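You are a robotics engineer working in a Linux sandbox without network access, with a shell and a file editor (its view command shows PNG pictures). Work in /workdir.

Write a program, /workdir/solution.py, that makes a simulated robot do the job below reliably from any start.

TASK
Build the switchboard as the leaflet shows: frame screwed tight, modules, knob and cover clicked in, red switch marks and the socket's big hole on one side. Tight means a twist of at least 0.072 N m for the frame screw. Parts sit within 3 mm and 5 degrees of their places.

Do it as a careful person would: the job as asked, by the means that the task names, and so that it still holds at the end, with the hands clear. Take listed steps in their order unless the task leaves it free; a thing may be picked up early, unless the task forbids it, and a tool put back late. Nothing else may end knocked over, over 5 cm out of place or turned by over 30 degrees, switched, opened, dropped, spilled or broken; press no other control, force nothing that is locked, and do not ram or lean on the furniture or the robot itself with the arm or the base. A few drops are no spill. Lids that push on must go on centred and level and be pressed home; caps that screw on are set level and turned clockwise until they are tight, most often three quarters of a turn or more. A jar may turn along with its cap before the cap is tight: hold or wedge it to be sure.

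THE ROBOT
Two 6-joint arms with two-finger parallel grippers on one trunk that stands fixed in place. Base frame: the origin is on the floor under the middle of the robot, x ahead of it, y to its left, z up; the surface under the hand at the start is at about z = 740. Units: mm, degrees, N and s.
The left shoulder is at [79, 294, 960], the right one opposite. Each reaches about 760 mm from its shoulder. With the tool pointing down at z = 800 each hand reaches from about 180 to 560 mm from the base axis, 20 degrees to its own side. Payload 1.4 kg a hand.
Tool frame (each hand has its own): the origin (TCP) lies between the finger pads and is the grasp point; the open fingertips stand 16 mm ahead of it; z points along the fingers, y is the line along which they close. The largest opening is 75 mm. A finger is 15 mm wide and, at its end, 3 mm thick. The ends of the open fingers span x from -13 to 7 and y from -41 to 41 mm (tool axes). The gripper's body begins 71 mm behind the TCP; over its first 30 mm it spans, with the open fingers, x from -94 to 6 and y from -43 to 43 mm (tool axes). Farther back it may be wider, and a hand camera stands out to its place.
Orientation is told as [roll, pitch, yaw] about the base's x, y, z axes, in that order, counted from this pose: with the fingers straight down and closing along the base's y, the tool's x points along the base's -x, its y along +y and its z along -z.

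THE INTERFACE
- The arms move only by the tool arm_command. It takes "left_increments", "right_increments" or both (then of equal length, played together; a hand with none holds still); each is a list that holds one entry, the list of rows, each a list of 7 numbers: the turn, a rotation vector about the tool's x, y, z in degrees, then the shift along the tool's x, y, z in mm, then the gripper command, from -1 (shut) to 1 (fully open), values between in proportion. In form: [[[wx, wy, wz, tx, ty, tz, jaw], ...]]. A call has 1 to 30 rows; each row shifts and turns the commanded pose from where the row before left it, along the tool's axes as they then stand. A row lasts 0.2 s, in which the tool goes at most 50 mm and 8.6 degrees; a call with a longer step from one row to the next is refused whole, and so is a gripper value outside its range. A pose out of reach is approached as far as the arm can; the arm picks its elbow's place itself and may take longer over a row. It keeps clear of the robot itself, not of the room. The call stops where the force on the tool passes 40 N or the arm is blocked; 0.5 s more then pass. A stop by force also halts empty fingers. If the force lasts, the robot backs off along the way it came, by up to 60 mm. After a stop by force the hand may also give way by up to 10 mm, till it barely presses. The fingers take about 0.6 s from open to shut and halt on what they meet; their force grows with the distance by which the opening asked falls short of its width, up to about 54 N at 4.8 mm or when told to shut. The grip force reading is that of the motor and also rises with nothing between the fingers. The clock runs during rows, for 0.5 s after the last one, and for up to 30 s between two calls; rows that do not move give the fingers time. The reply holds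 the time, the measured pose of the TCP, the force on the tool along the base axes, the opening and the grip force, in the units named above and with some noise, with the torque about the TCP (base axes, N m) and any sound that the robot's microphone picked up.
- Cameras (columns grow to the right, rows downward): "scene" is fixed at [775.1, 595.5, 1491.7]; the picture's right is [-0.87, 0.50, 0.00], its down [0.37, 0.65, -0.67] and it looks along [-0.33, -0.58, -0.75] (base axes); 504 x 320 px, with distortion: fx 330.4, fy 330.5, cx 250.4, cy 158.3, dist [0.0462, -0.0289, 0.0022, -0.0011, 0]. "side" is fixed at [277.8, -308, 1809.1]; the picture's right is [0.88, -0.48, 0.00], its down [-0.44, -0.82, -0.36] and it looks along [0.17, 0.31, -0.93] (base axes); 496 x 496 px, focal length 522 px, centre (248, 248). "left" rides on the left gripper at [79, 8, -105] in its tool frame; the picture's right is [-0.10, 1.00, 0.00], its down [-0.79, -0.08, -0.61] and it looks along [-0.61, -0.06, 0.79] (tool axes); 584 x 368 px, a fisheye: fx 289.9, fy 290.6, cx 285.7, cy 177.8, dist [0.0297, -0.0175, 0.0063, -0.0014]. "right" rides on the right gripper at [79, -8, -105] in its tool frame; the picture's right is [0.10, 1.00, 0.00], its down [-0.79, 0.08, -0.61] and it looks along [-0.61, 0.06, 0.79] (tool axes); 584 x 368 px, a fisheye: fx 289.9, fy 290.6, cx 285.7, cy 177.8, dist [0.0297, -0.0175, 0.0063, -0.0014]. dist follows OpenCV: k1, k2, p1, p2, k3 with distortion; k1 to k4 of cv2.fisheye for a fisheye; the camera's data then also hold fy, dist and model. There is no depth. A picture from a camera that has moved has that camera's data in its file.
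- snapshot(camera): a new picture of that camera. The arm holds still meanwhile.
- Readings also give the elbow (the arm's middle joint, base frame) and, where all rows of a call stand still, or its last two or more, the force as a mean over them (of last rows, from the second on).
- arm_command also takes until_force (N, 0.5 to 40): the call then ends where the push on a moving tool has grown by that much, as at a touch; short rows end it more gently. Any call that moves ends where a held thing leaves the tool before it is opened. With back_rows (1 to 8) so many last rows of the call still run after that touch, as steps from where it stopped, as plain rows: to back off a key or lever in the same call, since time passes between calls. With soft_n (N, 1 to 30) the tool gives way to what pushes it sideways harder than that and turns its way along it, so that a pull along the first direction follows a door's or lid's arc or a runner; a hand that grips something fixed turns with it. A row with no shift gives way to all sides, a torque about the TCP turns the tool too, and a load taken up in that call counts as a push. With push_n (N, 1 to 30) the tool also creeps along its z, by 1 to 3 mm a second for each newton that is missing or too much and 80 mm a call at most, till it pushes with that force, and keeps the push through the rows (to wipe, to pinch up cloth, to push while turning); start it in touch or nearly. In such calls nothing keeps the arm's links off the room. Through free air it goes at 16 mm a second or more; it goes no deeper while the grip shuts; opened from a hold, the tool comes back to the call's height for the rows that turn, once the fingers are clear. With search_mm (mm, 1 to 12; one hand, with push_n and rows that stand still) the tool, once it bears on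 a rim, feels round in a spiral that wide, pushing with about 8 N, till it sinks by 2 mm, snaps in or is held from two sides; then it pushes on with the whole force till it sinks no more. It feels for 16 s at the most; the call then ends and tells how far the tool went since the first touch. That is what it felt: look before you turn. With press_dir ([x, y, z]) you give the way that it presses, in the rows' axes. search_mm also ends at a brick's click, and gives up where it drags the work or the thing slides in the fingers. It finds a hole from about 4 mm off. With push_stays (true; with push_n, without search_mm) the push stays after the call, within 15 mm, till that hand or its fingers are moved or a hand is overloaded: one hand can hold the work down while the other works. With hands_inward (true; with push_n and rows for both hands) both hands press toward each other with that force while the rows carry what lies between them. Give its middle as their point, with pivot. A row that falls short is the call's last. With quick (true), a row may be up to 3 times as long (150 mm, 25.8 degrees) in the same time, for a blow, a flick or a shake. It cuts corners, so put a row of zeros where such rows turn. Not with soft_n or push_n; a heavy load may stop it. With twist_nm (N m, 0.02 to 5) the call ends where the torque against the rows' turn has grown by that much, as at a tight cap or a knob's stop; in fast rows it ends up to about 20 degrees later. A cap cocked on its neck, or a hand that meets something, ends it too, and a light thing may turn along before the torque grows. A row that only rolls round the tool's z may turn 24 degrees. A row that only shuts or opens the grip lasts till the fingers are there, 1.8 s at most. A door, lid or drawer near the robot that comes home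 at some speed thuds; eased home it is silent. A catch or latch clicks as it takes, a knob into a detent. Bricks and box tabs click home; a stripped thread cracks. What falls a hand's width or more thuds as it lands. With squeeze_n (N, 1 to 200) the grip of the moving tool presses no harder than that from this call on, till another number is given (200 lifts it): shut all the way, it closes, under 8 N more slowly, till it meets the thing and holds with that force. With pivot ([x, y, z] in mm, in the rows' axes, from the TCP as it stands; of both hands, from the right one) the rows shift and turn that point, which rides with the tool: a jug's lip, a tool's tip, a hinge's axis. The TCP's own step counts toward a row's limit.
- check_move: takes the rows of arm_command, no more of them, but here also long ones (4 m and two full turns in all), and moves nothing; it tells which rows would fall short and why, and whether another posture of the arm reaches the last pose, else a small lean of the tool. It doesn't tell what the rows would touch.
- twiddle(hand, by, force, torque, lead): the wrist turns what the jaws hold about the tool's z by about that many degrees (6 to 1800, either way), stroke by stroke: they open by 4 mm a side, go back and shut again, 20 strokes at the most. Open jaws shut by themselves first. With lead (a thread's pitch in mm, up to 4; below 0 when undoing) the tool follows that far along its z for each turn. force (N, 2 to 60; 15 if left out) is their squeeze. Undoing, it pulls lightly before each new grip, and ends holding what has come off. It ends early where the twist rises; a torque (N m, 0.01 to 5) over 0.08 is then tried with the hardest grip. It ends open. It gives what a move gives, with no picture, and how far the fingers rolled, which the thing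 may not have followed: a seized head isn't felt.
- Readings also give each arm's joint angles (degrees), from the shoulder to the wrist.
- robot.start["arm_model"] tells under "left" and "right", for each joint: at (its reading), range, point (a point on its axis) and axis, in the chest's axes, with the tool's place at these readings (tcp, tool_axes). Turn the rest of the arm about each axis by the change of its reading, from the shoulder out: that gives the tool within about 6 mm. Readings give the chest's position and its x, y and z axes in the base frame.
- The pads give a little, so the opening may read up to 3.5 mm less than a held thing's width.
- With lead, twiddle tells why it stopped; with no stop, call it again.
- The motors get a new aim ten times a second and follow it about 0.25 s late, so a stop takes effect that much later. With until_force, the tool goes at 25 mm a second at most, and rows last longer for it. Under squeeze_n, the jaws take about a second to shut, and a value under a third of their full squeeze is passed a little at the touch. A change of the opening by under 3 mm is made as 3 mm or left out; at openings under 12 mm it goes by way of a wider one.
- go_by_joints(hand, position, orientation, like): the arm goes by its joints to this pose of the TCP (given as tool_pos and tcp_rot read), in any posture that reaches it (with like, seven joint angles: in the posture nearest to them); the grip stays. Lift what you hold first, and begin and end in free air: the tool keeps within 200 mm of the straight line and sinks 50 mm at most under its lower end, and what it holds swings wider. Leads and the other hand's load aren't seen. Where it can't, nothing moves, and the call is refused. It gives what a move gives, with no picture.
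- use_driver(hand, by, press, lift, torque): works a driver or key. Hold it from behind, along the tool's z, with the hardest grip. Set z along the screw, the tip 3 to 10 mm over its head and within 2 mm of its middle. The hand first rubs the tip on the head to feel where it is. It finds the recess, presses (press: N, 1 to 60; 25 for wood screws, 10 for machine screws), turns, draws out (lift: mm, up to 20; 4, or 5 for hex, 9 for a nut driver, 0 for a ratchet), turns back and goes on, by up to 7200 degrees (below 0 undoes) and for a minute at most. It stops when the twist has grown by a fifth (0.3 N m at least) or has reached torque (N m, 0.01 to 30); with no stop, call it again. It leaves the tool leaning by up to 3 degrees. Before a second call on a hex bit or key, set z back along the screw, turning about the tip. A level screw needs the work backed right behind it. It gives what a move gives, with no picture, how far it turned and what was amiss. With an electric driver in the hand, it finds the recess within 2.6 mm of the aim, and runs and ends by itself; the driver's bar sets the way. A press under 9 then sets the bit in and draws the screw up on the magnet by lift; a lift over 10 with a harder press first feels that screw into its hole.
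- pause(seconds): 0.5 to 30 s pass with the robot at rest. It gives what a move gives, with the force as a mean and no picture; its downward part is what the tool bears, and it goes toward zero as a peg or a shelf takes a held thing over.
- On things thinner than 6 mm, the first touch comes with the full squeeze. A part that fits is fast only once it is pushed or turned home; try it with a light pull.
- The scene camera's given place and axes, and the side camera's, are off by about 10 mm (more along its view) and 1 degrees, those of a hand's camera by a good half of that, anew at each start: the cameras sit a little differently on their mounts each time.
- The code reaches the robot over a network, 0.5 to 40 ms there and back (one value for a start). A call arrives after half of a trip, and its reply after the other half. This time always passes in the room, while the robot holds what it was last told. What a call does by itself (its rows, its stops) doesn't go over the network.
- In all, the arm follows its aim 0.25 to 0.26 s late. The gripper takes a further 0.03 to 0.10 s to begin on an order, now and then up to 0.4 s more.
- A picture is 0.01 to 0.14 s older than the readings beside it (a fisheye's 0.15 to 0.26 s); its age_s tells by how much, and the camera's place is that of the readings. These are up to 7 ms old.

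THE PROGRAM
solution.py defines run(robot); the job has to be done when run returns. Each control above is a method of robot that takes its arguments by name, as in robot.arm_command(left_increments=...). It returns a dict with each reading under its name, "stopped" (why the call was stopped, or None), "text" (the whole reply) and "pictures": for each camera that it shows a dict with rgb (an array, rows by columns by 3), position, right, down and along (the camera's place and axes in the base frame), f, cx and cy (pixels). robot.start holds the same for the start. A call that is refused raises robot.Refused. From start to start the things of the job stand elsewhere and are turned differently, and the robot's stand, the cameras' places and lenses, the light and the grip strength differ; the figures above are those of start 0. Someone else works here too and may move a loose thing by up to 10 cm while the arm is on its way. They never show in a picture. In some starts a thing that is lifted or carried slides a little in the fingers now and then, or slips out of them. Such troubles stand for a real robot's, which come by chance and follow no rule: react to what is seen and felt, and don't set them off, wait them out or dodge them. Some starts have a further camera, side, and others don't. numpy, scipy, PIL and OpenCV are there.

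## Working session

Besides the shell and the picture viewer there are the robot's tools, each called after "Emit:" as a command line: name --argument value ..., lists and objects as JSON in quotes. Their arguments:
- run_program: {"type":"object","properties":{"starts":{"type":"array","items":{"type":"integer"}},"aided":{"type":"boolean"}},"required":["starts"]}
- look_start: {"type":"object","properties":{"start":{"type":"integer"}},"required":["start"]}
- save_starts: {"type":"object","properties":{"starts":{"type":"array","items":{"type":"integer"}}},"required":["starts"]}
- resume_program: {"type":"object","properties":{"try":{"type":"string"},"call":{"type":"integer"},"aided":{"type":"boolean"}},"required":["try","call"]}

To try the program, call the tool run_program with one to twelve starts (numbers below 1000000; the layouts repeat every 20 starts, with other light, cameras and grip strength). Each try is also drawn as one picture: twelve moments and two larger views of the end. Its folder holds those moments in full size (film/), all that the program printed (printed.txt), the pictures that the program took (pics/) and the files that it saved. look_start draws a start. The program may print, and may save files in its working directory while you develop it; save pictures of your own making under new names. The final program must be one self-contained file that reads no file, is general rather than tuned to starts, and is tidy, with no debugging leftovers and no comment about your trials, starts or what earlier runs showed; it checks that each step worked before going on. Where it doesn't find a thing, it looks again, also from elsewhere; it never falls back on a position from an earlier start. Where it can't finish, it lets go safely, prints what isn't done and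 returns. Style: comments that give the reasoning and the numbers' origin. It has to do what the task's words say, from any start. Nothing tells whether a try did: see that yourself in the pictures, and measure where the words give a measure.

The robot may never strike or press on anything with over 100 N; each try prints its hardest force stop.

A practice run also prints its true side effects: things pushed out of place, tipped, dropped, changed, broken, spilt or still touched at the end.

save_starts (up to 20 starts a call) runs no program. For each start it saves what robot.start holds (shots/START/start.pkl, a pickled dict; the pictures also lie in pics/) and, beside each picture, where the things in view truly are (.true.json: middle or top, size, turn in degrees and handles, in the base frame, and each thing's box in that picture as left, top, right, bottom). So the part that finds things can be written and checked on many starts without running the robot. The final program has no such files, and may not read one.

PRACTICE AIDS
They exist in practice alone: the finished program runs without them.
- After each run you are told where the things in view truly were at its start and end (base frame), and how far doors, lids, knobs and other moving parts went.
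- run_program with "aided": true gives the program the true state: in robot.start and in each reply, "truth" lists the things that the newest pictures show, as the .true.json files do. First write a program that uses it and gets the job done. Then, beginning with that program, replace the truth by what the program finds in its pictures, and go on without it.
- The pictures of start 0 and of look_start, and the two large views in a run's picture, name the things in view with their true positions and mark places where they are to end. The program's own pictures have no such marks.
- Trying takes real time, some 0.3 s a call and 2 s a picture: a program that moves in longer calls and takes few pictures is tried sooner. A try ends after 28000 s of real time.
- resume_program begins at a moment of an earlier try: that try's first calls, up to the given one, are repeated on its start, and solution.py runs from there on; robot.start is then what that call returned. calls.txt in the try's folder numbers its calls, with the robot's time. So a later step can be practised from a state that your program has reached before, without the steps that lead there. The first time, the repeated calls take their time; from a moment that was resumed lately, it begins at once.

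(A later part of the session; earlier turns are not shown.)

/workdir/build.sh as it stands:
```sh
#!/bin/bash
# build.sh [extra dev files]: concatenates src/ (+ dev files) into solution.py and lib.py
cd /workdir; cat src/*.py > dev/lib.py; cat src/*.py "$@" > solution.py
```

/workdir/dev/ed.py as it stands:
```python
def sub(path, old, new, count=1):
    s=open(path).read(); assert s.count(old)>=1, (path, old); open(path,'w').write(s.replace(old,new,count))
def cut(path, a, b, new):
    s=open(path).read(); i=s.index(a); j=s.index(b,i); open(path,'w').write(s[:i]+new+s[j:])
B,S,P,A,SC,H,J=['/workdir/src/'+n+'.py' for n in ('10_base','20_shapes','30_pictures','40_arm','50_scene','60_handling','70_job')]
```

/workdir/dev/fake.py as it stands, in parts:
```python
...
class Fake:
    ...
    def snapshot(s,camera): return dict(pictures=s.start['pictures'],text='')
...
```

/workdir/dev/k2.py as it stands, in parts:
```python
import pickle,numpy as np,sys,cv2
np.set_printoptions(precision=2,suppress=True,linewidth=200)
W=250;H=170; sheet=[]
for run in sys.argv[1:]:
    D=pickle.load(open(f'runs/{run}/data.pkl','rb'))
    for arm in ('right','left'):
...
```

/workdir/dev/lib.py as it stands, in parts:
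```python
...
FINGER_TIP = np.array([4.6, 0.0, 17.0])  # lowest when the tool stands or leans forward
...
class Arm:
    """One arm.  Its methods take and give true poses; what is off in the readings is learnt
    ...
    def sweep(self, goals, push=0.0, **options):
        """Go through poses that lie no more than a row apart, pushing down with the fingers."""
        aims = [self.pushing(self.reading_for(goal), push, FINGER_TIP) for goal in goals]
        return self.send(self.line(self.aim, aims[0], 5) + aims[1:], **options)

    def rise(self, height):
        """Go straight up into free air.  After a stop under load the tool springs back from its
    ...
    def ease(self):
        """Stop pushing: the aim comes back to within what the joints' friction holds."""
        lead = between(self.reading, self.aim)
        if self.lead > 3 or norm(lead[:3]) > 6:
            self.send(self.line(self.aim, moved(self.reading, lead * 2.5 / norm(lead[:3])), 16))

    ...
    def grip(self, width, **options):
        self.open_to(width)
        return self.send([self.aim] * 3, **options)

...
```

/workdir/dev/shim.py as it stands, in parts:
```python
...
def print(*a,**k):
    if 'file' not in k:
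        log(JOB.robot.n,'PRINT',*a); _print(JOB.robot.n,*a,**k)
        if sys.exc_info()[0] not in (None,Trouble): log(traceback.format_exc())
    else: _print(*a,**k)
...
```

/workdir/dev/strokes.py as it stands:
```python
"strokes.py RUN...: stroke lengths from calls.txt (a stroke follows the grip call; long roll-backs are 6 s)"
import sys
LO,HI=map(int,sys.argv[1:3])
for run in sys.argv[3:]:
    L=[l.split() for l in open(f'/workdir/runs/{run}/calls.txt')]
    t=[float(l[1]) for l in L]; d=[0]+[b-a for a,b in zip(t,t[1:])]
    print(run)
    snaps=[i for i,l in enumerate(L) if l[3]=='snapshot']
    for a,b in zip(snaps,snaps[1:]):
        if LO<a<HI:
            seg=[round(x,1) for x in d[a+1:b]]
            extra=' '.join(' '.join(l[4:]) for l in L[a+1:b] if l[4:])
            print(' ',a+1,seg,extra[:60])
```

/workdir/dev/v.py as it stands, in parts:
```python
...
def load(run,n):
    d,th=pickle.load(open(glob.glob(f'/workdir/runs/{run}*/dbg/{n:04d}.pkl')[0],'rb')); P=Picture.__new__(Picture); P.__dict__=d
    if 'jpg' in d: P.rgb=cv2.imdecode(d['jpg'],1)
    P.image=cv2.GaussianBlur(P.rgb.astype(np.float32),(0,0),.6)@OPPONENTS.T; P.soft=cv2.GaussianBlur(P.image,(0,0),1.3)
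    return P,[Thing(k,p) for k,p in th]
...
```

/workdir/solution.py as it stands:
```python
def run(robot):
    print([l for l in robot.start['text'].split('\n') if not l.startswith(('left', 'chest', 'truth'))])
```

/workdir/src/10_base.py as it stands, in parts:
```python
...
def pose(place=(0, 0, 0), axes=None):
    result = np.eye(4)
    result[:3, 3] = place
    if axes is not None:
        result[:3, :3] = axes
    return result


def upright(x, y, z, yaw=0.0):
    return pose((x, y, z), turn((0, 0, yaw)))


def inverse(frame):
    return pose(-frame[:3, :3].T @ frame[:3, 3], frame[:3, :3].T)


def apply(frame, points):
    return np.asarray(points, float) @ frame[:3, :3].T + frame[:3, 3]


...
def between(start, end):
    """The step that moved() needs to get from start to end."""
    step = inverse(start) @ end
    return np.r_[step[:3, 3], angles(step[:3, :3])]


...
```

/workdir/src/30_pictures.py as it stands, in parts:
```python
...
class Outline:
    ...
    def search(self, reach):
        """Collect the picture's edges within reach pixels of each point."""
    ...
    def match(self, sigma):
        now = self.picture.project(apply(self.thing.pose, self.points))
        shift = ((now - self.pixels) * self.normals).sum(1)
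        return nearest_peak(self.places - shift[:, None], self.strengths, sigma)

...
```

Emit:
resume_program --try "037_start105" --call 119

```text
start 105: the program ran to its end; ended at 171 s after 0 calls; force stops 1, the hardest at 40 N; side effects: none; picture: runs/045_start105/film.png
truly, at the start (base frame, mm): module frame middle [575.0, -75.0, 763.0], turned -90.0 degrees; fuse module middle [460.0, 145.0, 765.0], turned -90.0 degrees; indicator module middle [460.0, 265.0, 765.0], turned -90.0 degrees; switch module middle [550.0, 145.0, 765.0], turned -90.0 degrees; switch module middle [550.0, 205.0, 765.0], turned -90.0 degrees; switch module middle [550.0, 265.0, 765.0], turned -90.0 degrees; switch module middle [640.0, 205.0, 765.0], turned -90.0 degrees; bell module middle [460.0, 205.0, 765.0], turned -90.0 degrees; dimmer module middle [460.0, -310.0, 768.0], turned -90.0 degrees; socket module middle [460.0, -395.0, 763.0], turned -90.0 degrees; dimmer knob middle [545.0, -310.0, 756.0], turned -90.0 degrees; cover plate middle [680.0, -75.0, 763.0], turned -90.0 degrees; switchboard case middle [470.0, -75.0, 768.0], turned -90.0 degrees; yellow t-shirt middle [549.0, 492.0, 772.0], its own corners (two of the hem, then the upper outer ends) [[545.0, 571.0, 741.0], [553.0, 499.0, 741.0], [451.0, 443.0, 741.0], [626.0, 547.0, 741.0]], the middle of its top edge [526.0, 408.0, 745.0], 20% lying open; switchboard board middle [570.0, -75.0, 749.0], turned -90.0 degrees
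truly, at the end (base frame, mm): module frame middle [470.0, -75.0, 787.0], turned -90.0 degrees; frame screw middle [470.0, 73.0, 790.0], turned -89.0 degrees; frame screw middle [625.0, -345.0, 759.0], turned -90.0 degrees; fuse module middle [460.0, 145.0, 765.0], turned -90.0 degrees; indicator module middle [460.0, 265.0, 765.0], turned -90.0 degrees; switch module middle [550.0, 145.0, 765.0], turned -90.0 degrees; switch module middle [550.0, 205.0, 765.0], turned -90.0 degrees; switch module middle [550.0, 265.0, 765.0], turned -90.0 degrees; switch module middle [640.0, 205.0, 765.0], turned -90.0 degrees; bell module middle [460.0, 205.0, 765.0], turned -90.0 degrees; dimmer module middle [460.0, -310.0, 768.0], turned -90.0 degrees; socket module middle [460.0, -395.0, 763.0], turned -90.0 degrees; dimmer knob middle [545.0, -310.0, 756.0], turned -90.0 degrees; cover plate middle [680.0, -75.0, 763.0], turned -90.0 degrees; switchboard case middle [470.0, -75.0, 768.0], turned -90.0 degrees; switchboard board middle [570.0, -75.0, 749.0], turned -90.0 degrees
['time_s: 170.9', 'right_tool_pos: [461.3, 71.8, 840.5]', 'right_tcp_rot: [-1.7, -30.8, 0.2]', 'right_force: [5.5, 6.6, -1.6]', 'right_wrist_torque: [0.03, 0.0, -0.04]', 'right_grip_width: 18.0', 'right_finger_force: 0.1', 'right_joint angles: [46.8, 56.5, 0.0, 54.3, 48.2, 113.0, 42.7]', 'right_elbow: [225.1, -125.1, 1106.0]', "right joints allow a turn about the tool's z of: [70.0, -160.0]", 'stops so far: 1, the hardest at 40 N']
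```

```bash
cd /workdir && ./build.sh && cmp solution.py old/solution_037.py && cmp solution.py runs/037_start105/solution.py && echo same
```

```text
same
```

Emit:
run_program --starts '[110,111,113,114,117,118]'

```text
start 110: the program ran to its end; ended at 1628 s after 1233 calls; force stops 0; side effects: none; picture: runs/046_start110/film.png
truly, at the start (base frame, mm): module frame middle [575.0, -75.0, 763.0], turned -90.0 degrees; fuse module middle [460.0, 145.0, 765.0], turned -90.0 degrees; indicator module middle [460.0, 265.0, 765.0], turned -90.0 degrees; switch module middle [550.0, 145.0, 765.0], turned -90.0 degrees; switch module middle [550.0, 205.0, 765.0], turned -90.0 degrees; switch module middle [550.0, 265.0, 765.0], turned -90.0 degrees; switch module middle [640.0, 205.0, 765.0], turned -90.0 degrees; bell module middle [460.0, 205.0, 765.0], turned -90.0 degrees; dimmer module middle [460.0, -310.0, 768.0], turned -90.0 degrees; socket module middle [460.0, -395.0, 763.0], turned -90.0 degrees; dimmer knob middle [545.0, -310.0, 756.0], turned -90.0 degrees; cover plate middle [680.0, -75.0, 763.0], turned -90.0 degrees; switchboard case middle [470.0, -75.0, 768.0], turned -90.0 degrees; switchboard board middle [570.0, -75.0, 749.0], turned -90.0 degrees; yellow t-shirt middle [549.0, 492.0, 772.0], its own corners (two of the hem, then the upper outer ends) [[545.0, 571.0, 741.0], [553.0, 499.0, 741.0], [451.0, 443.0, 741.0], [626.0, 547.0, 741.0]], the middle of its top edge [526.0, 408.0, 745.0], 20% lying open
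truly, at the end (base frame, mm): module frame middle [470.0, -74.0, 787.0], turned -90.0 degrees; frame screw middle [470.0, -222.0, 785.0], turned -83.0 degrees; fuse module middle [470.0, 51.0, 789.0], turned -90.0 degrees; indicator module middle [470.0, 26.0, 789.0], turned -90.0 degrees; switch module middle [470.0, 1.0, 790.0], turned -90.0 degrees; switch module middle [470.0, -24.0, 789.0], turned -90.0 degrees; switch module middle [470.0, -74.0, 789.0], turned -90.0 degrees; switch module middle [470.0, -49.0, 789.0], turned -90.0 degrees; bell module middle [470.0, -99.0, 789.0], turned -90.0 degrees; dimmer module middle [470.0, -137.0, 793.0], turned -90.0 degrees; socket module middle [470.0, -187.0, 788.0], turned -90.0 degrees; dimmer knob middle [470.0, -137.0, 811.0], turned -91.0 degrees; cover plate middle [470.0, -74.0, 798.0], turned -90.0 degrees; switchboard case middle [470.0, -74.0, 768.0], turned -90.0 degrees; cross screwdriver middle [620.0, -410.0, 763.0], turned 180.0 degrees; yellow t-shirt middle [549.0, 492.0, 772.0], its own corners (two of the hem, then the upper outer ends) [[545.0, 571.0, 741.0], [553.0, 499.0, 741.0], [451.0, 443.0, 741.0], [626.0, 547.0, 741.0]], the middle of its top edge [526.0, 408.0, 745.0], 20% lying open
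The switchboard is built.

start 111: the program ran to its end; ended at 1732 s after 1286 calls; force stops 0; side effects: none; picture: runs/046_start111/film.png
truly, at the start (base frame, mm): module frame middle [575.0, -75.0, 763.0], turned -90.0 degrees; fuse module middle [460.0, 145.0, 765.0], turned -90.0 degrees; indicator module middle [460.0, 265.0, 765.0], turned -90.0 degrees; switch module middle [550.0, 145.0, 765.0], turned -90.0 degrees; switch module middle [550.0, 205.0, 765.0], turned -90.0 degrees; switch module middle [550.0, 265.0, 765.0], turned -90.0 degrees; switch module middle [640.0, 205.0, 765.0], turned -90.0 degrees; bell module middle [460.0, 205.0, 765.0], turned -90.0 degrees; dimmer module middle [460.0, -310.0, 768.0], turned -90.0 degrees; socket module middle [460.0, -395.0, 763.0], turned -90.0 degrees; dimmer knob middle [545.0, -310.0, 756.0], turned -90.0 degrees; cover plate middle [680.0, -75.0, 763.0], turned -90.0 degrees; switchboard case middle [470.0, -75.0, 768.0], turned -90.0 degrees; yellow t-shirt middle [549.0, 492.0, 772.0], its own corners (two of the hem, then the upper outer ends) [[545.0, 571.0, 741.0], [553.0, 499.0, 741.0], [451.0, 443.0, 741.0], [626.0, 547.0, 741.0]], the middle of its top edge [526.0, 408.0, 745.0], 20% lying open; switchboard board middle [570.0, -75.0, 749.0], turned -90.0 degrees
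truly, at the end (base frame, mm): module frame middle [471.0, -74.0, 787.0], turned -90.0 degrees; frame screw middle [471.0, -222.0, 785.0], turned -97.0 degrees; fuse module middle [472.0, 51.0, 789.0], turned -90.0 degrees; indicator module middle [471.0, 26.0, 789.0], turned -90.0 degrees; switch module middle [472.0, 1.0, 790.0], turned -90.0 degrees; switch module middle [471.0, -24.0, 789.0], turned -90.0 degrees; switch module middle [472.0, -74.0, 790.0], turned -90.0 degrees; switch module middle [472.0, -49.0, 790.0], turned -90.0 degrees; bell module middle [471.0, -99.0, 789.0], turned -90.0 degrees; dimmer module middle [471.0, -137.0, 793.0], turned -90.0 degrees; socket module middle [471.0, -187.0, 788.0], turned -90.0 degrees; dimmer knob middle [471.0, -137.0, 811.0], turned -90.0 degrees; cover plate middle [471.0, -74.0, 798.0], turned -90.0 degrees; yellow t-shirt middle [549.0, 492.0, 772.0], its own corners (two of the hem, then the upper outer ends) [[545.0, 571.0, 741.0], [553.0, 499.0, 741.0], [451.0, 443.0, 741.0], [626.0, 547.0, 741.0]], the middle of its top edge [526.0, 408.0, 745.0], 20% lying open; switchboard case middle [471.0, -74.0, 768.0], turned -90.0 degrees; cross screwdriver middle [620.0, -410.0, 763.0], turned -180.0 degrees
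The switchboard is built.

start 113: the program ran to its end; ended at 1646 s after 1254 calls; force stops 0; side effects: none; picture: runs/046_start113/film.png
truly, at the start (base frame, mm): module frame middle [575.0, -75.0, 763.0], turned -90.0 degrees; fuse module middle [460.0, 145.0, 765.0], turned -90.0 degrees; indicator module middle [460.0, 265.0, 765.0], turned -90.0 degrees; switch module middle [550.0, 145.0, 765.0], turned -90.0 degrees; switch module middle [550.0, 205.0, 765.0], turned -90.0 degrees; switch module middle [550.0, 265.0, 765.0], turned -90.0 degrees; switch module middle [640.0, 205.0, 765.0], turned -90.0 degrees; bell module middle [460.0, 205.0, 765.0], turned -90.0 degrees; dimmer module middle [460.0, -310.0, 768.0], turned -90.0 degrees; socket module middle [460.0, -395.0, 763.0], turned -90.0 degrees; dimmer knob middle [545.0, -310.0, 756.0], turned -90.0 degrees; cover plate middle [680.0, -75.0, 763.0], turned -90.0 degrees; yellow t-shirt middle [549.0, 492.0, 772.0], its own corners (two of the hem, then the upper outer ends) [[545.0, 571.0, 741.0], [553.0, 499.0, 741.0], [451.0, 443.0, 741.0], [626.0, 547.0, 741.0]], the middle of its top edge [526.0, 408.0, 745.0], 20% lying open; cross screwdriver middle [620.0, -410.0, 763.0], turned -180.0 degrees
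truly, at the end (base frame, mm): module frame middle [470.0, -74.0, 787.0], turned -91.0 degrees; frame screw middle [469.0, -222.0, 785.0], turned -110.0 degrees; fuse module middle [471.0, 51.0, 789.0], turned -90.0 degrees; indicator module middle [471.0, 26.0, 789.0], turned -91.0 degrees; switch module middle [471.0, 1.0, 789.0], turned -91.0 degrees; switch module middle [471.0, -24.0, 790.0], turned -91.0 degrees; switch module middle [470.0, -74.0, 789.0], turned -91.0 degrees; switch module middle [471.0, -49.0, 789.0], turned -91.0 degrees; bell module middle [470.0, -99.0, 789.0], turned -91.0 degrees; dimmer module middle [469.0, -136.0, 793.0], turned -91.0 degrees; socket module middle [469.0, -186.0, 788.0], turned -90.0 degrees; dimmer knob middle [469.0, -136.0, 811.0], turned -90.0 degrees; cover plate middle [470.0, -74.0, 798.0], turned -91.0 degrees; yellow t-shirt middle [549.0, 492.0, 772.0], its own corners (two of the hem, then the upper outer ends) [[545.0, 571.0, 741.0], [553.0, 499.0, 741.0], [451.0, 443.0, 741.0], [626.0, 547.0, 741.0]], the middle of its top edge [526.0, 408.0, 745.0], 20% lying open; switchboard case middle [470.0, -74.0, 768.0], turned -90.0 degrees; cross screwdriver middle [620.0, -410.0, 763.0], turned 180.0 degrees
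The switchboard is built.

start 114: the program ran to its end; ended at 1609 s after 1259 calls; force stops 0; side effects: none; picture: runs/046_start114/film.png
truly, at the start (base frame, mm): module frame middle [575.0, -75.0, 763.0], turned -90.0 degrees; fuse module middle [460.0, 145.0, 765.0], turned -90.0 degrees; indicator module middle [460.0, 265.0, 765.0], turned -90.0 degrees; switch module middle [550.0, 145.0, 765.0], turned -90.0 degrees; switch module middle [550.0, 205.0, 765.0], turned -90.0 degrees; switch module middle [550.0, 265.0, 765.0], turned -90.0 degrees; switch module middle [640.0, 205.0, 765.0], turned -90.0 degrees; bell module middle [460.0, 205.0, 765.0], turned -90.0 degrees; dimmer module middle [460.0, -310.0, 768.0], turned -90.0 degrees; socket module middle [460.0, -395.0, 763.0], turned -90.0 degrees; dimmer knob middle [545.0, -310.0, 756.0], turned -90.0 degrees; cover plate middle [680.0, -75.0, 763.0], turned -90.0 degrees; switchboard case middle [470.0, -75.0, 768.0], turned -90.0 degrees; switchboard board middle [570.0, -75.0, 749.0], turned -90.0 degrees; yellow t-shirt middle [549.0, 492.0, 772.0], its own corners (two of the hem, then the upper outer ends) [[545.0, 571.0, 741.0], [553.0, 499.0, 741.0], [451.0, 443.0, 741.0], [626.0, 547.0, 741.0]], the middle of its top edge [526.0, 408.0, 745.0], 20% lying open
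truly, at the end (base frame, mm): module frame middle [470.0, -74.0, 787.0], turned -90.0 degrees; frame screw middle [470.0, -222.0, 785.0], turned -104.0 degrees; fuse module middle [470.0, 51.0, 789.0], turned -90.0 degrees; indicator module middle [470.0, 26.0, 789.0], turned -90.0 degrees; switch module middle [470.0, 1.0, 790.0], turned -90.0 degrees; switch module middle [470.0, -24.0, 789.0], turned -89.0 degrees; switch module middle [470.0, -74.0, 789.0], turned -90.0 degrees; switch module middle [470.0, -49.0, 789.0], turned -90.0 degrees; bell module middle [470.0, -99.0, 789.0], turned -90.0 degrees; dimmer module middle [470.0, -136.0, 793.0], turned -91.0 degrees; socket module middle [470.0, -186.0, 788.0], turned -90.0 degrees; dimmer knob middle [470.0, -136.0, 811.0], turned -91.0 degrees; cover plate middle [470.0, -74.0, 798.0], turned -90.0 degrees; yellow t-shirt middle [549.0, 492.0, 772.0], its own corners (two of the hem, then the upper outer ends) [[545.0, 571.0, 741.0], [553.0, 499.0, 741.0], [451.0, 443.0, 741.0], [626.0, 547.0, 741.0]], the middle of its top edge [526.0, 408.0, 745.0], 20% lying open; switchboard case middle [470.0, -74.0, 768.0], turned -90.0 degrees; cross screwdriver middle [620.0, -410.0, 763.0], turned -180.0 degrees
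The switchboard is built.

start 117: the program ran to its end; ended at 1630 s after 1245 calls; force stops 0; side effects: none; picture: runs/046_start117/film.png
truly, at the start (base frame, mm): module frame middle [575.0, -75.0, 763.0], turned -90.0 degrees; fuse module middle [460.0, 145.0, 765.0], turned -90.0 degrees; indicator module middle [460.0, 265.0, 765.0], turned -90.0 degrees; switch module middle [550.0, 145.0, 765.0], turned -90.0 degrees; switch module middle [550.0, 205.0, 765.0], turned -90.0 degrees; switch module middle [550.0, 265.0, 765.0], turned -90.0 degrees; switch module middle [640.0, 205.0, 765.0], turned -90.0 degrees; bell module middle [460.0, 205.0, 765.0], turned -90.0 degrees; dimmer module middle [460.0, -310.0, 768.0], turned -90.0 degrees; socket module middle [460.0, -395.0, 763.0], turned -90.0 degrees; dimmer knob middle [545.0, -310.0, 756.0], turned -90.0 degrees; cover plate middle [680.0, -75.0, 763.0], turned -90.0 degrees; switchboard case middle [470.0, -75.0, 768.0], turned -90.0 degrees; switchboard board middle [570.0, -75.0, 749.0], turned -90.0 degrees; yellow t-shirt middle [549.0, 492.0, 772.0], its own corners (two of the hem, then the upper outer ends) [[545.0, 571.0, 741.0], [553.0, 499.0, 741.0], [451.0, 443.0, 741.0], [626.0, 547.0, 741.0]], the middle of its top edge [526.0, 408.0, 745.0], 20% lying open
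truly, at the end (base frame, mm): module frame middle [471.0, -73.0, 787.0], turned -90.0 degrees; frame screw middle [471.0, -222.0, 785.0], turned -106.0 degrees; fuse module middle [471.0, 52.0, 789.0], turned -90.0 degrees; indicator module middle [471.0, 27.0, 789.0], turned -90.0 degrees; switch module middle [471.0, 2.0, 789.0], turned -90.0 degrees; switch module middle [471.0, -23.0, 789.0], turned -90.0 degrees; switch module middle [471.0, -74.0, 790.0], turned -90.0 degrees; switch module middle [471.0, -49.0, 790.0], turned -90.0 degrees; bell module middle [471.0, -99.0, 789.0], turned -90.0 degrees; dimmer module middle [471.0, -136.0, 793.0], turned -90.0 degrees; socket module middle [471.0, -186.0, 788.0], turned -90.0 degrees; dimmer knob middle [471.0, -136.0, 811.0], turned -90.0 degrees; cover plate middle [471.0, -73.0, 798.0], turned -90.0 degrees; yellow t-shirt middle [549.0, 492.0, 772.0], its own corners (two of the hem, then the upper outer ends) [[545.0, 571.0, 741.0], [553.0, 499.0, 741.0], [451.0, 443.0, 741.0], [626.0, 547.0, 741.0]], the middle of its top edge [526.0, 408.0, 745.0], 20% lying open; switchboard case middle [471.0, -74.0, 768.0], turned -90.0 degrees; cross screwdriver middle [620.0, -410.0, 763.0], turned 180.0 degrees
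The switchboard is built.

start 118: the program ran to its end; ended at 1639 s after 1249 calls; force stops 0; side effects: none; picture: runs/046_start118/film.png
truly, at the start (base frame, mm): module frame middle [575.0, -75.0, 763.0], turned -90.0 degrees; fuse module middle [460.0, 145.0, 765.0], turned -90.0 degrees; indicator module middle [460.0, 265.0, 765.0], turned -90.0 degrees; switch module middle [550.0, 145.0, 765.0], turned -90.0 degrees; switch module middle [550.0, 205.0, 765.0], turned -90.0 degrees; switch module middle [550.0, 265.0, 765.0], turned -90.0 degrees; switch module middle [640.0, 205.0, 765.0], turned -90.0 degrees; bell module middle [460.0, 205.0, 765.0], turned -90.0 degrees; dimmer module middle [460.0, -310.0, 768.0], turned -90.0 degrees; socket module middle [460.0, -395.0, 763.0], turned -90.0 degrees; dimmer knob middle [545.0, -310.0, 756.0], turned -90.0 degrees; cover plate middle [680.0, -75.0, 763.0], turned -90.0 degrees; yellow t-shirt middle [549.0, 492.0, 772.0], its own corners (two of the hem, then the upper outer ends) [[545.0, 571.0, 741.0], [553.0, 499.0, 741.0], [451.0, 443.0, 741.0], [626.0, 547.0, 741.0]], the middle of its top edge [526.0, 408.0, 745.0], 20% lying open; cross screwdriver middle [620.0, -410.0, 763.0], turned -180.0 degrees
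truly, at the end (base frame, mm): module frame middle [470.0, -74.0, 787.0], turned -90.0 degrees; frame screw middle [470.0, -222.0, 785.0], turned -107.0 degrees; fuse module middle [471.0, 51.0, 789.0], turned -90.0 degrees; indicator module middle [471.0, 26.0, 789.0], turned -90.0 degrees; switch module middle [471.0, 1.0, 789.0], turned -90.0 degrees; switch module middle [471.0, -24.0, 789.0], turned -90.0 degrees; switch module middle [471.0, -74.0, 789.0], turned -90.0 degrees; switch module middle [471.0, -49.0, 790.0], turned -90.0 degrees; bell module middle [470.0, -99.0, 789.0], turned -91.0 degrees; dimmer module middle [470.0, -136.0, 793.0], turned -90.0 degrees; socket module middle [470.0, -186.0, 788.0], turned -90.0 degrees; dimmer knob middle [470.0, -136.0, 811.0], turned -88.0 degrees; cover plate middle [470.0, -74.0, 798.0], turned -90.0 degrees; yellow t-shirt middle [549.0, 492.0, 772.0], its own corners (two of the hem, then the upper outer ends) [[545.0, 571.0, 741.0], [553.0, 499.0, 741.0], [451.0, 443.0, 741.0], [626.0, 547.0, 741.0]], the middle of its top edge [526.0, 408.0, 745.0], 20% lying open; switchboard case middle [471.0, -74.0, 768.0], turned -90.0 degrees; cross screwdriver middle [620.0, -410.0, 763.0], turned 180.0 degrees
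The switchboard is built.
```

```bash
cd /workdir; cmp solution.py runs/046_start110/solution.py && echo same; cat > dev/audit.py <<'E'
"audit.py RUN...: from calls.txt, the roll of every screw stroke (by its roll-back) and the presses"
import sys
for run in sys.argv[1:]:
    L=[l.split() for l in open(f'/workdir/runs/{run}/calls.txt')]
    t=[float(l[1]) for l in L]; d=[0]+[b-a for a,b in zip(t,t[1:])]
    snaps=[i for i,l in enumerate(L) if l[3]=='snapshot']
    segs=[(a+1,d[a+1:b]) for a,b in zip(snaps,snaps[1:])]
    # tightening starts with two half rolls (about 4 s each), and ends with the touch check
    starts=[k+2 for k in range(len(segs)-1) if all(len(segs[j][1])==2 and 3.7<segs[j][1][0]<4.9 for j in (k,k+1)) and segs[k][0]>100]
    out=[]
    for k in starts:
        first=segs[k][0]; rolls=[]
        while len(segs[k][1])<=11 or not rolls or segs[k][1][-2]>6:
            rolls.append(round((segs[k][1][-2]-0.9)/5.6*210)); k+=1
        full=sum(r>195 for r in rolls)
        out.append(f'call {first}-{segs[k][0]}: {full} full + {[r for r in rolls if r<=195]}')
    rest=segs[k+1:]
    presses=[s for _,s in rest if len(s)>=9 and sum(0.85<x<1.25 for x in s[3:-3])>=3 and sum(x<0.85 for x in s[5:-3])<=1]
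    print(run[-3:],' | '.join(out),'| presses',len(presses))
E
python3 dev/audit.py 037_start10{5,6,7,8} 046_start11{0,1,3,4,7,8}; ls runs/046_start110/film | tail -4; ls runs/046_start110/pics | tail -3
```

```text
same
105 call 179-309: 10 full + [75, 11, 38] | call 336-466: 10 full + [71, 8, 34] | presses 11
106 call 223-352: 10 full + [56, 8, 22] | call 379-509: 10 full + [86, 11, 34] | presses 11
107 call 202-332: 10 full + [71, 8, 37] | call 359-488: 10 full + [64, 0, 22] | presses 11
108 call 231-361: 10 full + [79, 0, 34] | call 388-517: 10 full + [71, 26, 0] | presses 11
110 call 173-302: 10 full + [64, 4, 19] | call 329-458: 10 full + [71, 4, 11] | presses 11
111 call 176-305: 10 full + [67, 0, 22] | call 332-489: 9 full + [116, 49, 64, 49, 15, 4, 15] | presses 11
113 call 183-313: 10 full + [56, 19, 30] | call 340-470: 10 full + [116, 26, 34] | presses 11
114 call 179-308: 10 full + [64, 0, 26] | call 335-465: 10 full + [116, 8, 30] | presses 11
117 call 204-333: 10 full + [56, 11, 26] | call 360-489: 10 full + [75, 11, 30] | presses 11
118 call 220-349: 10 full + [64, 8, 26] | call 376-505: 10 full + [75, 11, 26] | presses 10
08_973s.png
09_1138s.png
10_1405s.png
11_1628s.png
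980_left.png
983_left.json
983_left.png
```

```bash
cd /workdir && python3 dev/strokes.py 505 2000 046_start118 | tr -d ',' | awk 'NF>10' | cut -c1-130; cat > solution.py <<'E'
def run(robot):
    for hand in 'right', 'left':
        tr = robot.snapshot(camera=hand).get('truth') or []
        tr = tr.get('things', tr) if isinstance(tr, dict) else tr
        print(hand, [(t['centre'], t['yaw'], t['foot_top_z']) for t in tr if t['name'] == 'frame screw'])
E
```

```text
  547 [1.2 0.7 0.7 0.8 0.9 0.7 0.8 0.7 0.8 0.7 1.3 1.3 0.8] 
  567 [1.1 0.7 0.8 0.7 1.3 1.2 1.1 0.9 1.2 1.1 1.0 1.3 1.3 0.7] 
  609 [1.2 0.8 0.7 0.7 0.9 0.7 0.7 0.8 0.7 0.7 0.8 0.7 1.7 1.4 0.7] 
  631 [1.3 0.7 0.8 0.7 1.5 1.1 1.1 1.2 0.9 1.1 1.0 1.3 1.5 0.8] 
  673 [1.3 0.8 0.7 0.8 0.7 0.7 0.8 0.9 0.8 0.7 0.7 0.8 0.7 1.8 1.3 0.7] 
  697 [1.2 0.7 0.8 0.7 1.3 1.0 0.9 0.9 1.2 1.1 1.1 1.2 1.5 1.3 0.8] 
  758 [1.3 0.8 0.7 0.7 1.4 1.1 0.9 1.2 1.1 1.2 0.9 1.3 1.4 0.7] 
  801 [1.3 0.8 0.9 0.9 0.8 0.7 0.7 0.9 0.7 0.7 1.2 1.1 0.8] 
  822 [1.1 0.8 0.7 0.8 1.3 0.9 1.0 1.1 1.1 1.2 0.9 1.1 1.4 0.7] 
  865 [1.6 0.9 0.9 0.7 0.7 0.8 0.7 0.7 0.8 0.7 0.8 1.8 1.3 0.8] 
  887 [1.1 0.8 0.7 0.7 1.4 0.9 1.1 1.0 0.9 1.1 1.2 1.1 1.1 1.4 1.1 0.7] 
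  932 [1.5 0.7 0.7 0.8 0.9 0.8 0.7 0.8 0.8 0.7 0.7 1.3 1.5 0.7] 
  954 [1.3 0.7 0.7 0.8 1.1 1.1 1.0 1.1 1.2 1.1 1.1 1.4 1.3 0.7] 
  1001 [1.2 0.8 0.7 0.7 0.8 0.7 0.7 0.8 0.7 0.7 0.8 0.7 1.3 1.4 0.7] 
  1028 [1.4 0.7 0.7 0.9 0.9 0.7 0.8 0.7 0.7 0.8 0.7 0.8 0.7 0.7 0.8 0.7 1.1 1.2 1.1 1.1 1.2 1.3 1.4 0.7] 
  1080 [1.1 0.9 0.7 0.7 0.8 0.7 0.7 0.8 0.7 0.7 0.7 1.4 1.3 0.8] 
  1101 [1.4 0.9 0.8 0.7 1.2 1.1 1.1 1.1 1.2 1.1 1.4 0.7] 
  1149 [1.2 0.7 0.8 0.8 0.7 0.8 0.7 0.7 0.8 0.8 0.7 1.3 1.4 0.7] 
  1170 [1.4 0.7 0.8 0.7 1.1 1.2 1.1 1.2 1.1 1.1 1.2 1.5 1.3 0.8] 
  1229 [1.4 0.7 0.7 0.8 1.1 1.1 1.2 1.1 1.1 1.2 1.1 1.5 1.5 0.7] 
```

Emit:
resume_program --try "046_start110" --call 322 --aided true

```text
start 110: the program ran to its end; ended at 522 s after 2 calls; force stops 0; side effects: none; picture: runs/047_start110/film.png
truly, at the start (base frame, mm): module frame middle [575.0, -75.0, 763.0], turned -90.0 degrees; fuse module middle [460.0, 145.0, 765.0], turned -90.0 degrees; indicator module middle [460.0, 265.0, 765.0], turned -90.0 degrees; switch module middle [550.0, 145.0, 765.0], turned -90.0 degrees; switch module middle [550.0, 205.0, 765.0], turned -90.0 degrees; switch module middle [550.0, 265.0, 765.0], turned -90.0 degrees; switch module middle [640.0, 205.0, 765.0], turned -90.0 degrees; bell module middle [460.0, 205.0, 765.0], turned -90.0 degrees; dimmer module middle [460.0, -310.0, 768.0], turned -90.0 degrees; socket module middle [460.0, -395.0, 763.0], turned -90.0 degrees; dimmer knob middle [545.0, -310.0, 756.0], turned -90.0 degrees; cover plate middle [680.0, -75.0, 763.0], turned -90.0 degrees; switchboard case middle [470.0, -75.0, 768.0], turned -90.0 degrees; switchboard board middle [570.0, -75.0, 749.0], turned -90.0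 degrees; yellow t-shirt middle [549.0, 492.0, 772.0], its own corners (two of the hem, then the upper outer ends) [[545.0, 571.0, 741.0], [553.0, 499.0, 741.0], [451.0, 443.0, 741.0], [626.0, 547.0, 741.0]], the middle of its top edge [526.0, 408.0, 745.0], 20% lying open
truly, at the end (base frame, mm): module frame middle [470.0, -75.0, 787.0], turned -90.0 degrees; frame screw middle [469.0, -222.0, 790.0], turned -87.0 degrees; fuse module middle [460.0, 145.0, 765.0], turned -90.0 degrees; indicator module middle [460.0, 265.0, 765.0], turned -90.0 degrees; switch module middle [550.0, 145.0, 765.0], turned -90.0 degrees; switch module middle [550.0, 205.0, 765.0], turned -90.0 degrees; switch module middle [550.0, 265.0, 765.0], turned -90.0 degrees; switch module middle [640.0, 205.0, 765.0], turned -90.0 degrees; bell module middle [460.0, 205.0, 765.0], turned -90.0 degrees; dimmer module middle [460.0, -310.0, 768.0], turned -90.0 degrees; socket module middle [460.0, -395.0, 763.0], turned -90.0 degrees; dimmer knob middle [545.0, -310.0, 756.0], turned -90.0 degrees; cover plate middle [680.0, -75.0, 763.0], turned -90.0 degrees; switchboard case middle [470.0, -74.0, 768.0], turned -90.0 degrees; switchboard board middle [570.0, -75.0, 749.0], turned -90.0 degrees; cross screwdriver middle [620.0, -410.0, 763.0], turned 180.0 degrees
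right [([469.0, -222.0, 790.0], -87.0, [779.0, 801.0])]
left [([469.0, -222.0, 790.0], -87.0, [779.0, 801.0])]
```

```bash
cd /workdir && ./build.sh && cmp solution.py runs/046_start110/solution.py && echo "restored"; python3 - <<'E'
import glob,re
from PIL import Image,ImageDraw
runs=sorted(glob.glob('/workdir/runs/037_start*')+glob.glob('/workdir/runs/046_start*'))
W=Image.new('RGB',(584*3,368*4))
for i,r in enumerate(runs):
    f=max(glob.glob(r+'/pics/*.png'),key=lambda p:int(re.match(r'\d+',p.split('/')[-1])[0]))
    im=Image.open(f).convert('RGB').rotate(180); ImageDraw.Draw(im).text((30,10),r[-3:]+' '+f.split('/')[-1],fill='yellow')
    W.paste(im,(584*(i%3),368*(i//3)))
W.save('/workdir/m.png')
E
```

```text
restored
```

View /workdir/m.png

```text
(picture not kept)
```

```bash
cd /workdir; python3 dev/strokes.py 425 462 046_start110 | tr -d ','; sed -n 447,459p runs/046_start110/calls.txt | tr '\n' ';'
cat > dev/probe.py <<'E'

def run(robot):
    arm = Arm(robot, HAND); arm.jaw = -1.0
    def yaw():
        tr = robot.snapshot(camera=HAND).get('truth') or []
        tr = tr.get('things', tr) if isinstance(tr, dict) else tr
        c = [t for t in tr if t['name'] == 'frame screw' and (t['centre'][1] < 0) == (HAND == 'right')]
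        return c[0]['yaw'] if c else None
    tool = arm.pose; at = pose(apply(tool, FINGER_TIP + [-1.5, 0, 0]))
    def rolled(a): return at @ upright(0, 0, 0, a) @ inverse(at) @ tool
    def tz(): return arm.reply[HAND + '_wrist_torque'][2]
    print('width', arm.width, 'yaw', yaw(), 'Tz', tz())
    out = []
    for a in [4] + list(range(2, -44, -2)):
        arm.sweep([rolled(a)] * 3, push=3, squeeze_n=200)
        got = (between(tool, arm.pose)[3:] @ tool[2, :3])
        out.append(f'{got:.0f}:{tz():.2f}:{yaw():.0f}')
        if 'heard' in arm.reply['text']: out.append('HEARD ' + re.search('heard:.*', arm.reply['text'])[0])
    print('held (roll:Tz:screw)', ' '.join(out), 'w', arm.width)
    arm.ease(); arm.grip(22)
    arm.sweep([rolled(a) for a in range(-40, 5, 4)])
    out = []
    for a in range(2, -44, -4):
        arm.sweep([rolled(a)] * 3, push=3); out.append(f'{a}:{tz():.2f}')
    print('free', ' '.join(out))
    arm.ease(); arm.rise(30)
E
./build.sh dev/probe.py; echo "HAND = 'right'" >> solution.py
```

```text
046_start110
  431 [1.0 0.7 1.4 1.3 5.1 1.3 2.8 0.7] 
  440 [1.0 0.7 1.6 1.7 1.4 1.4 1.0 0.7] 
  449 [1.1 0.7 1.5 1.4 2.8 1.1 1.2 0.7] 
  458 [1.6 0.7 1.4 1.1 1.1 0.7 0.7 0.8 0.7 1.3 0.7 1.4 0.7] 
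447 800.0 s arm_command;448 800.7 s arm_command;449 800.7 s snapshot;450 801.8 s arm_command;451 802.5 s arm_command;452 804.0 s arm_command;453 805.4 s arm_command;454 808.2 s arm_command;455 809.3 s arm_command;456 810.5 s arm_command;457 811.2 s arm_command;458 811.2 s snapshot;459 812.8 s arm_command;
```

Emit:
resume_program --try "046_start110" --call 454 --aided true

```text
start 110: the program crashed; ended at 808 s after 0 calls; force stops 0; side effects: switch frame is still touched; switch screw1 is still touched; picture: runs/048_start110/film.png
truly, at the start (base frame, mm): module frame middle [575.0, -75.0, 763.0], turned -90.0 degrees; fuse module middle [460.0, 145.0, 765.0], turned -90.0 degrees; indicator module middle [460.0, 265.0, 765.0], turned -90.0 degrees; switch module middle [550.0, 145.0, 765.0], turned -90.0 degrees; switch module middle [550.0, 205.0, 765.0], turned -90.0 degrees; switch module middle [550.0, 265.0, 765.0], turned -90.0 degrees; switch module middle [640.0, 205.0, 765.0], turned -90.0 degrees; bell module middle [460.0, 205.0, 765.0], turned -90.0 degrees; dimmer module middle [460.0, -310.0, 768.0], turned -90.0 degrees; socket module middle [460.0, -395.0, 763.0], turned -90.0 degrees; dimmer knob middle [545.0, -310.0, 756.0], turned -90.0 degrees; cover plate middle [680.0, -75.0, 763.0], turned -90.0 degrees; switchboard case middle [470.0, -75.0, 768.0], turned -90.0 degrees; switchboard board middle [570.0, -75.0, 749.0], turned -90.0 degrees; yellow t-shirt middle [549.0, 492.0, 772.0], its own corners (two of the hem, then the upper outer ends) [[545.0, 571.0, 741.0], [553.0, 499.0, 741.0], [451.0, 443.0, 741.0], [626.0, 547.0, 741.0]], the middle of its top edge [526.0, 408.0, 745.0], 20% lying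 open
truly, at the end (base frame, mm): module frame middle [470.0, -75.0, 787.0], turned -90.0 degrees; frame screw middle [469.0, -222.0, 785.0], turned -83.0 degrees; fuse module middle [460.0, 145.0, 765.0], turned -90.0 degrees; indicator module middle [460.0, 265.0, 765.0], turned -90.0 degrees; switch module middle [550.0, 145.0, 765.0], turned -90.0 degrees; switch module middle [550.0, 205.0, 765.0], turned -90.0 degrees; switch module middle [550.0, 265.0, 765.0], turned -90.0 degrees; switch module middle [640.0, 205.0, 765.0], turned -90.0 degrees; bell module middle [460.0, 205.0, 765.0], turned -90.0 degrees; dimmer module middle [460.0, -310.0, 768.0], turned -90.0 degrees; socket module middle [460.0, -395.0, 763.0], turned -90.0 degrees; dimmer knob middle [545.0, -310.0, 756.0], turned -90.0 degrees; cover plate middle [680.0, -75.0, 763.0], turned -90.0 degrees; switchboard case middle [470.0, -74.0, 768.0], turned -90.0 degrees; switchboard board middle [570.0, -75.0, 749.0], turned -90.0 degrees; cross screwdriver middle [620.0, -410.0, 763.0], turned 180.0 degrees
Traceback (most recent call last):
  File "solution.py", line 1958, in run
    arm = Arm(robot, HAND); arm.jaw = -1.0
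  File "solution.py", line 681, in __init__
    self.given_mount = inverse(self.reading) @ Picture(robot.start['pictures'][name]).pose
                                                       ~~~~~~~~~~~~~~~~~~~~~~~^^^^^^
KeyError: 'right'
```

```bash
cd /workdir && python3 - <<'E'
exec(open('/workdir/dev/ed.py').read())
sub('/workdir/dev/probe.py',"    arm = Arm(robot, HAND); arm.jaw = -1.0\n","""    import pickle
    base = pickle.load(open('/workdir/shots/10/start.pkl', 'rb'))
    robot.start = {**base, **{k: v for k, v in robot.start.items() if k != 'pictures'}}
    arm = Arm(robot, HAND); arm.jaw = -1.0
""")
E
./build.sh dev/probe.py; echo "HAND = 'right'" >> solution.py
```

```text
(no output)
```

Emit:
resume_program --try "046_start110" --call 454 --aided true

```text
start 110: the program ran to its end; ended at 858 s after 67 calls; force stops 0; side effects: none; picture: runs/049_start110/film.png
truly, at the start (base frame, mm): module frame middle [575.0, -75.0, 763.0], turned -90.0 degrees; fuse module middle [460.0, 145.0, 765.0], turned -90.0 degrees; indicator module middle [460.0, 265.0, 765.0], turned -90.0 degrees; switch module middle [550.0, 145.0, 765.0], turned -90.0 degrees; switch module middle [550.0, 205.0, 765.0], turned -90.0 degrees; switch module middle [550.0, 265.0, 765.0], turned -90.0 degrees; switch module middle [640.0, 205.0, 765.0], turned -90.0 degrees; bell module middle [460.0, 205.0, 765.0], turned -90.0 degrees; dimmer module middle [460.0, -310.0, 768.0], turned -90.0 degrees; socket module middle [460.0, -395.0, 763.0], turned -90.0 degrees; dimmer knob middle [545.0, -310.0, 756.0], turned -90.0 degrees; cover plate middle [680.0, -75.0, 763.0], turned -90.0 degrees; switchboard case middle [470.0, -75.0, 768.0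], turned -90.0 degrees; switchboard board middle [570.0, -75.0, 749.0], turned -90.0 degrees; yellow t-shirt middle [549.0, 492.0, 772.0], its own corners (two of the hem, then the upper outer ends) [[545.0, 571.0, 741.0], [553.0, 499.0, 741.0], [451.0, 443.0, 741.0], [626.0, 547.0, 741.0]], the middle of its top edge [526.0, 408.0, 745.0], 20% lying open
truly, at the end (base frame, mm): module frame middle [470.0, -75.0, 787.0], turned -90.0 degrees; frame screw middle [469.0, -222.0, 785.0], turned -92.0 degrees; fuse module middle [460.0, 145.0, 765.0], turned -90.0 degrees; indicator module middle [460.0, 265.0, 765.0], turned -90.0 degrees; switch module middle [550.0, 145.0, 765.0], turned -90.0 degrees; switch module middle [550.0, 205.0, 765.0], turned -90.0 degrees; switch module middle [550.0, 265.0, 765.0], turned -90.0 degrees; switch module middle [640.0, 205.0, 765.0], turned -90.0 degrees; bell module middle [460.0, 205.0, 765.0], turned -90.0 degrees; dimmer module middle [460.0, -310.0, 768.0], turned -90.0 degrees; socket module middle [460.0, -395.0, 763.0], turned -90.0 degrees; dimmer knob middle [545.0, -310.0, 756.0], turned -90.0 degrees; cover plate middle [680.0, -75.0, 763.0], turned -90.0 degrees; switchboard case middle [470.0, -74.0, 768.0], turned -90.0 degrees; switchboard board middle [570.0, -75.0, 749.0], turned -90.0 degrees; cross screwdriver middle [620.0, -410.0, 763.0], turned 180.0 degrees
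width 7.7 yaw -83.0 Tz -0.04
held (roll:Tz:screw) 3:-0.05:-83 3:0.10:-83 2:0.10:-83 -0:0.11:-84 -3:0.14:-85 -4:0.14:-85 -6:0.14:-86 -8:0.10:-87 -11:0.13:-88 -12:0.14:-88 -14:0.10:-89 -17:0.14:-89 -19:0.09:-90 -20:0.12:-90 -22:0.12:-90 -25:0.09:-91 -27:0.13:-91 -29:0.17:-91 -31:0.13:-91 -33:0.11:-92 -35:0.12:-92 -36:0.12:-92 -38:0.12:-92 -40:0.13:-92 w 7.7
free 2:0.10 -2:0.09 -6:0.05 -10:0.00 -14:0.10 -18:0.04 -22:0.08 -26:0.06 -30:0.02 -34:0.02 -38:0.06 -42:0.01
```

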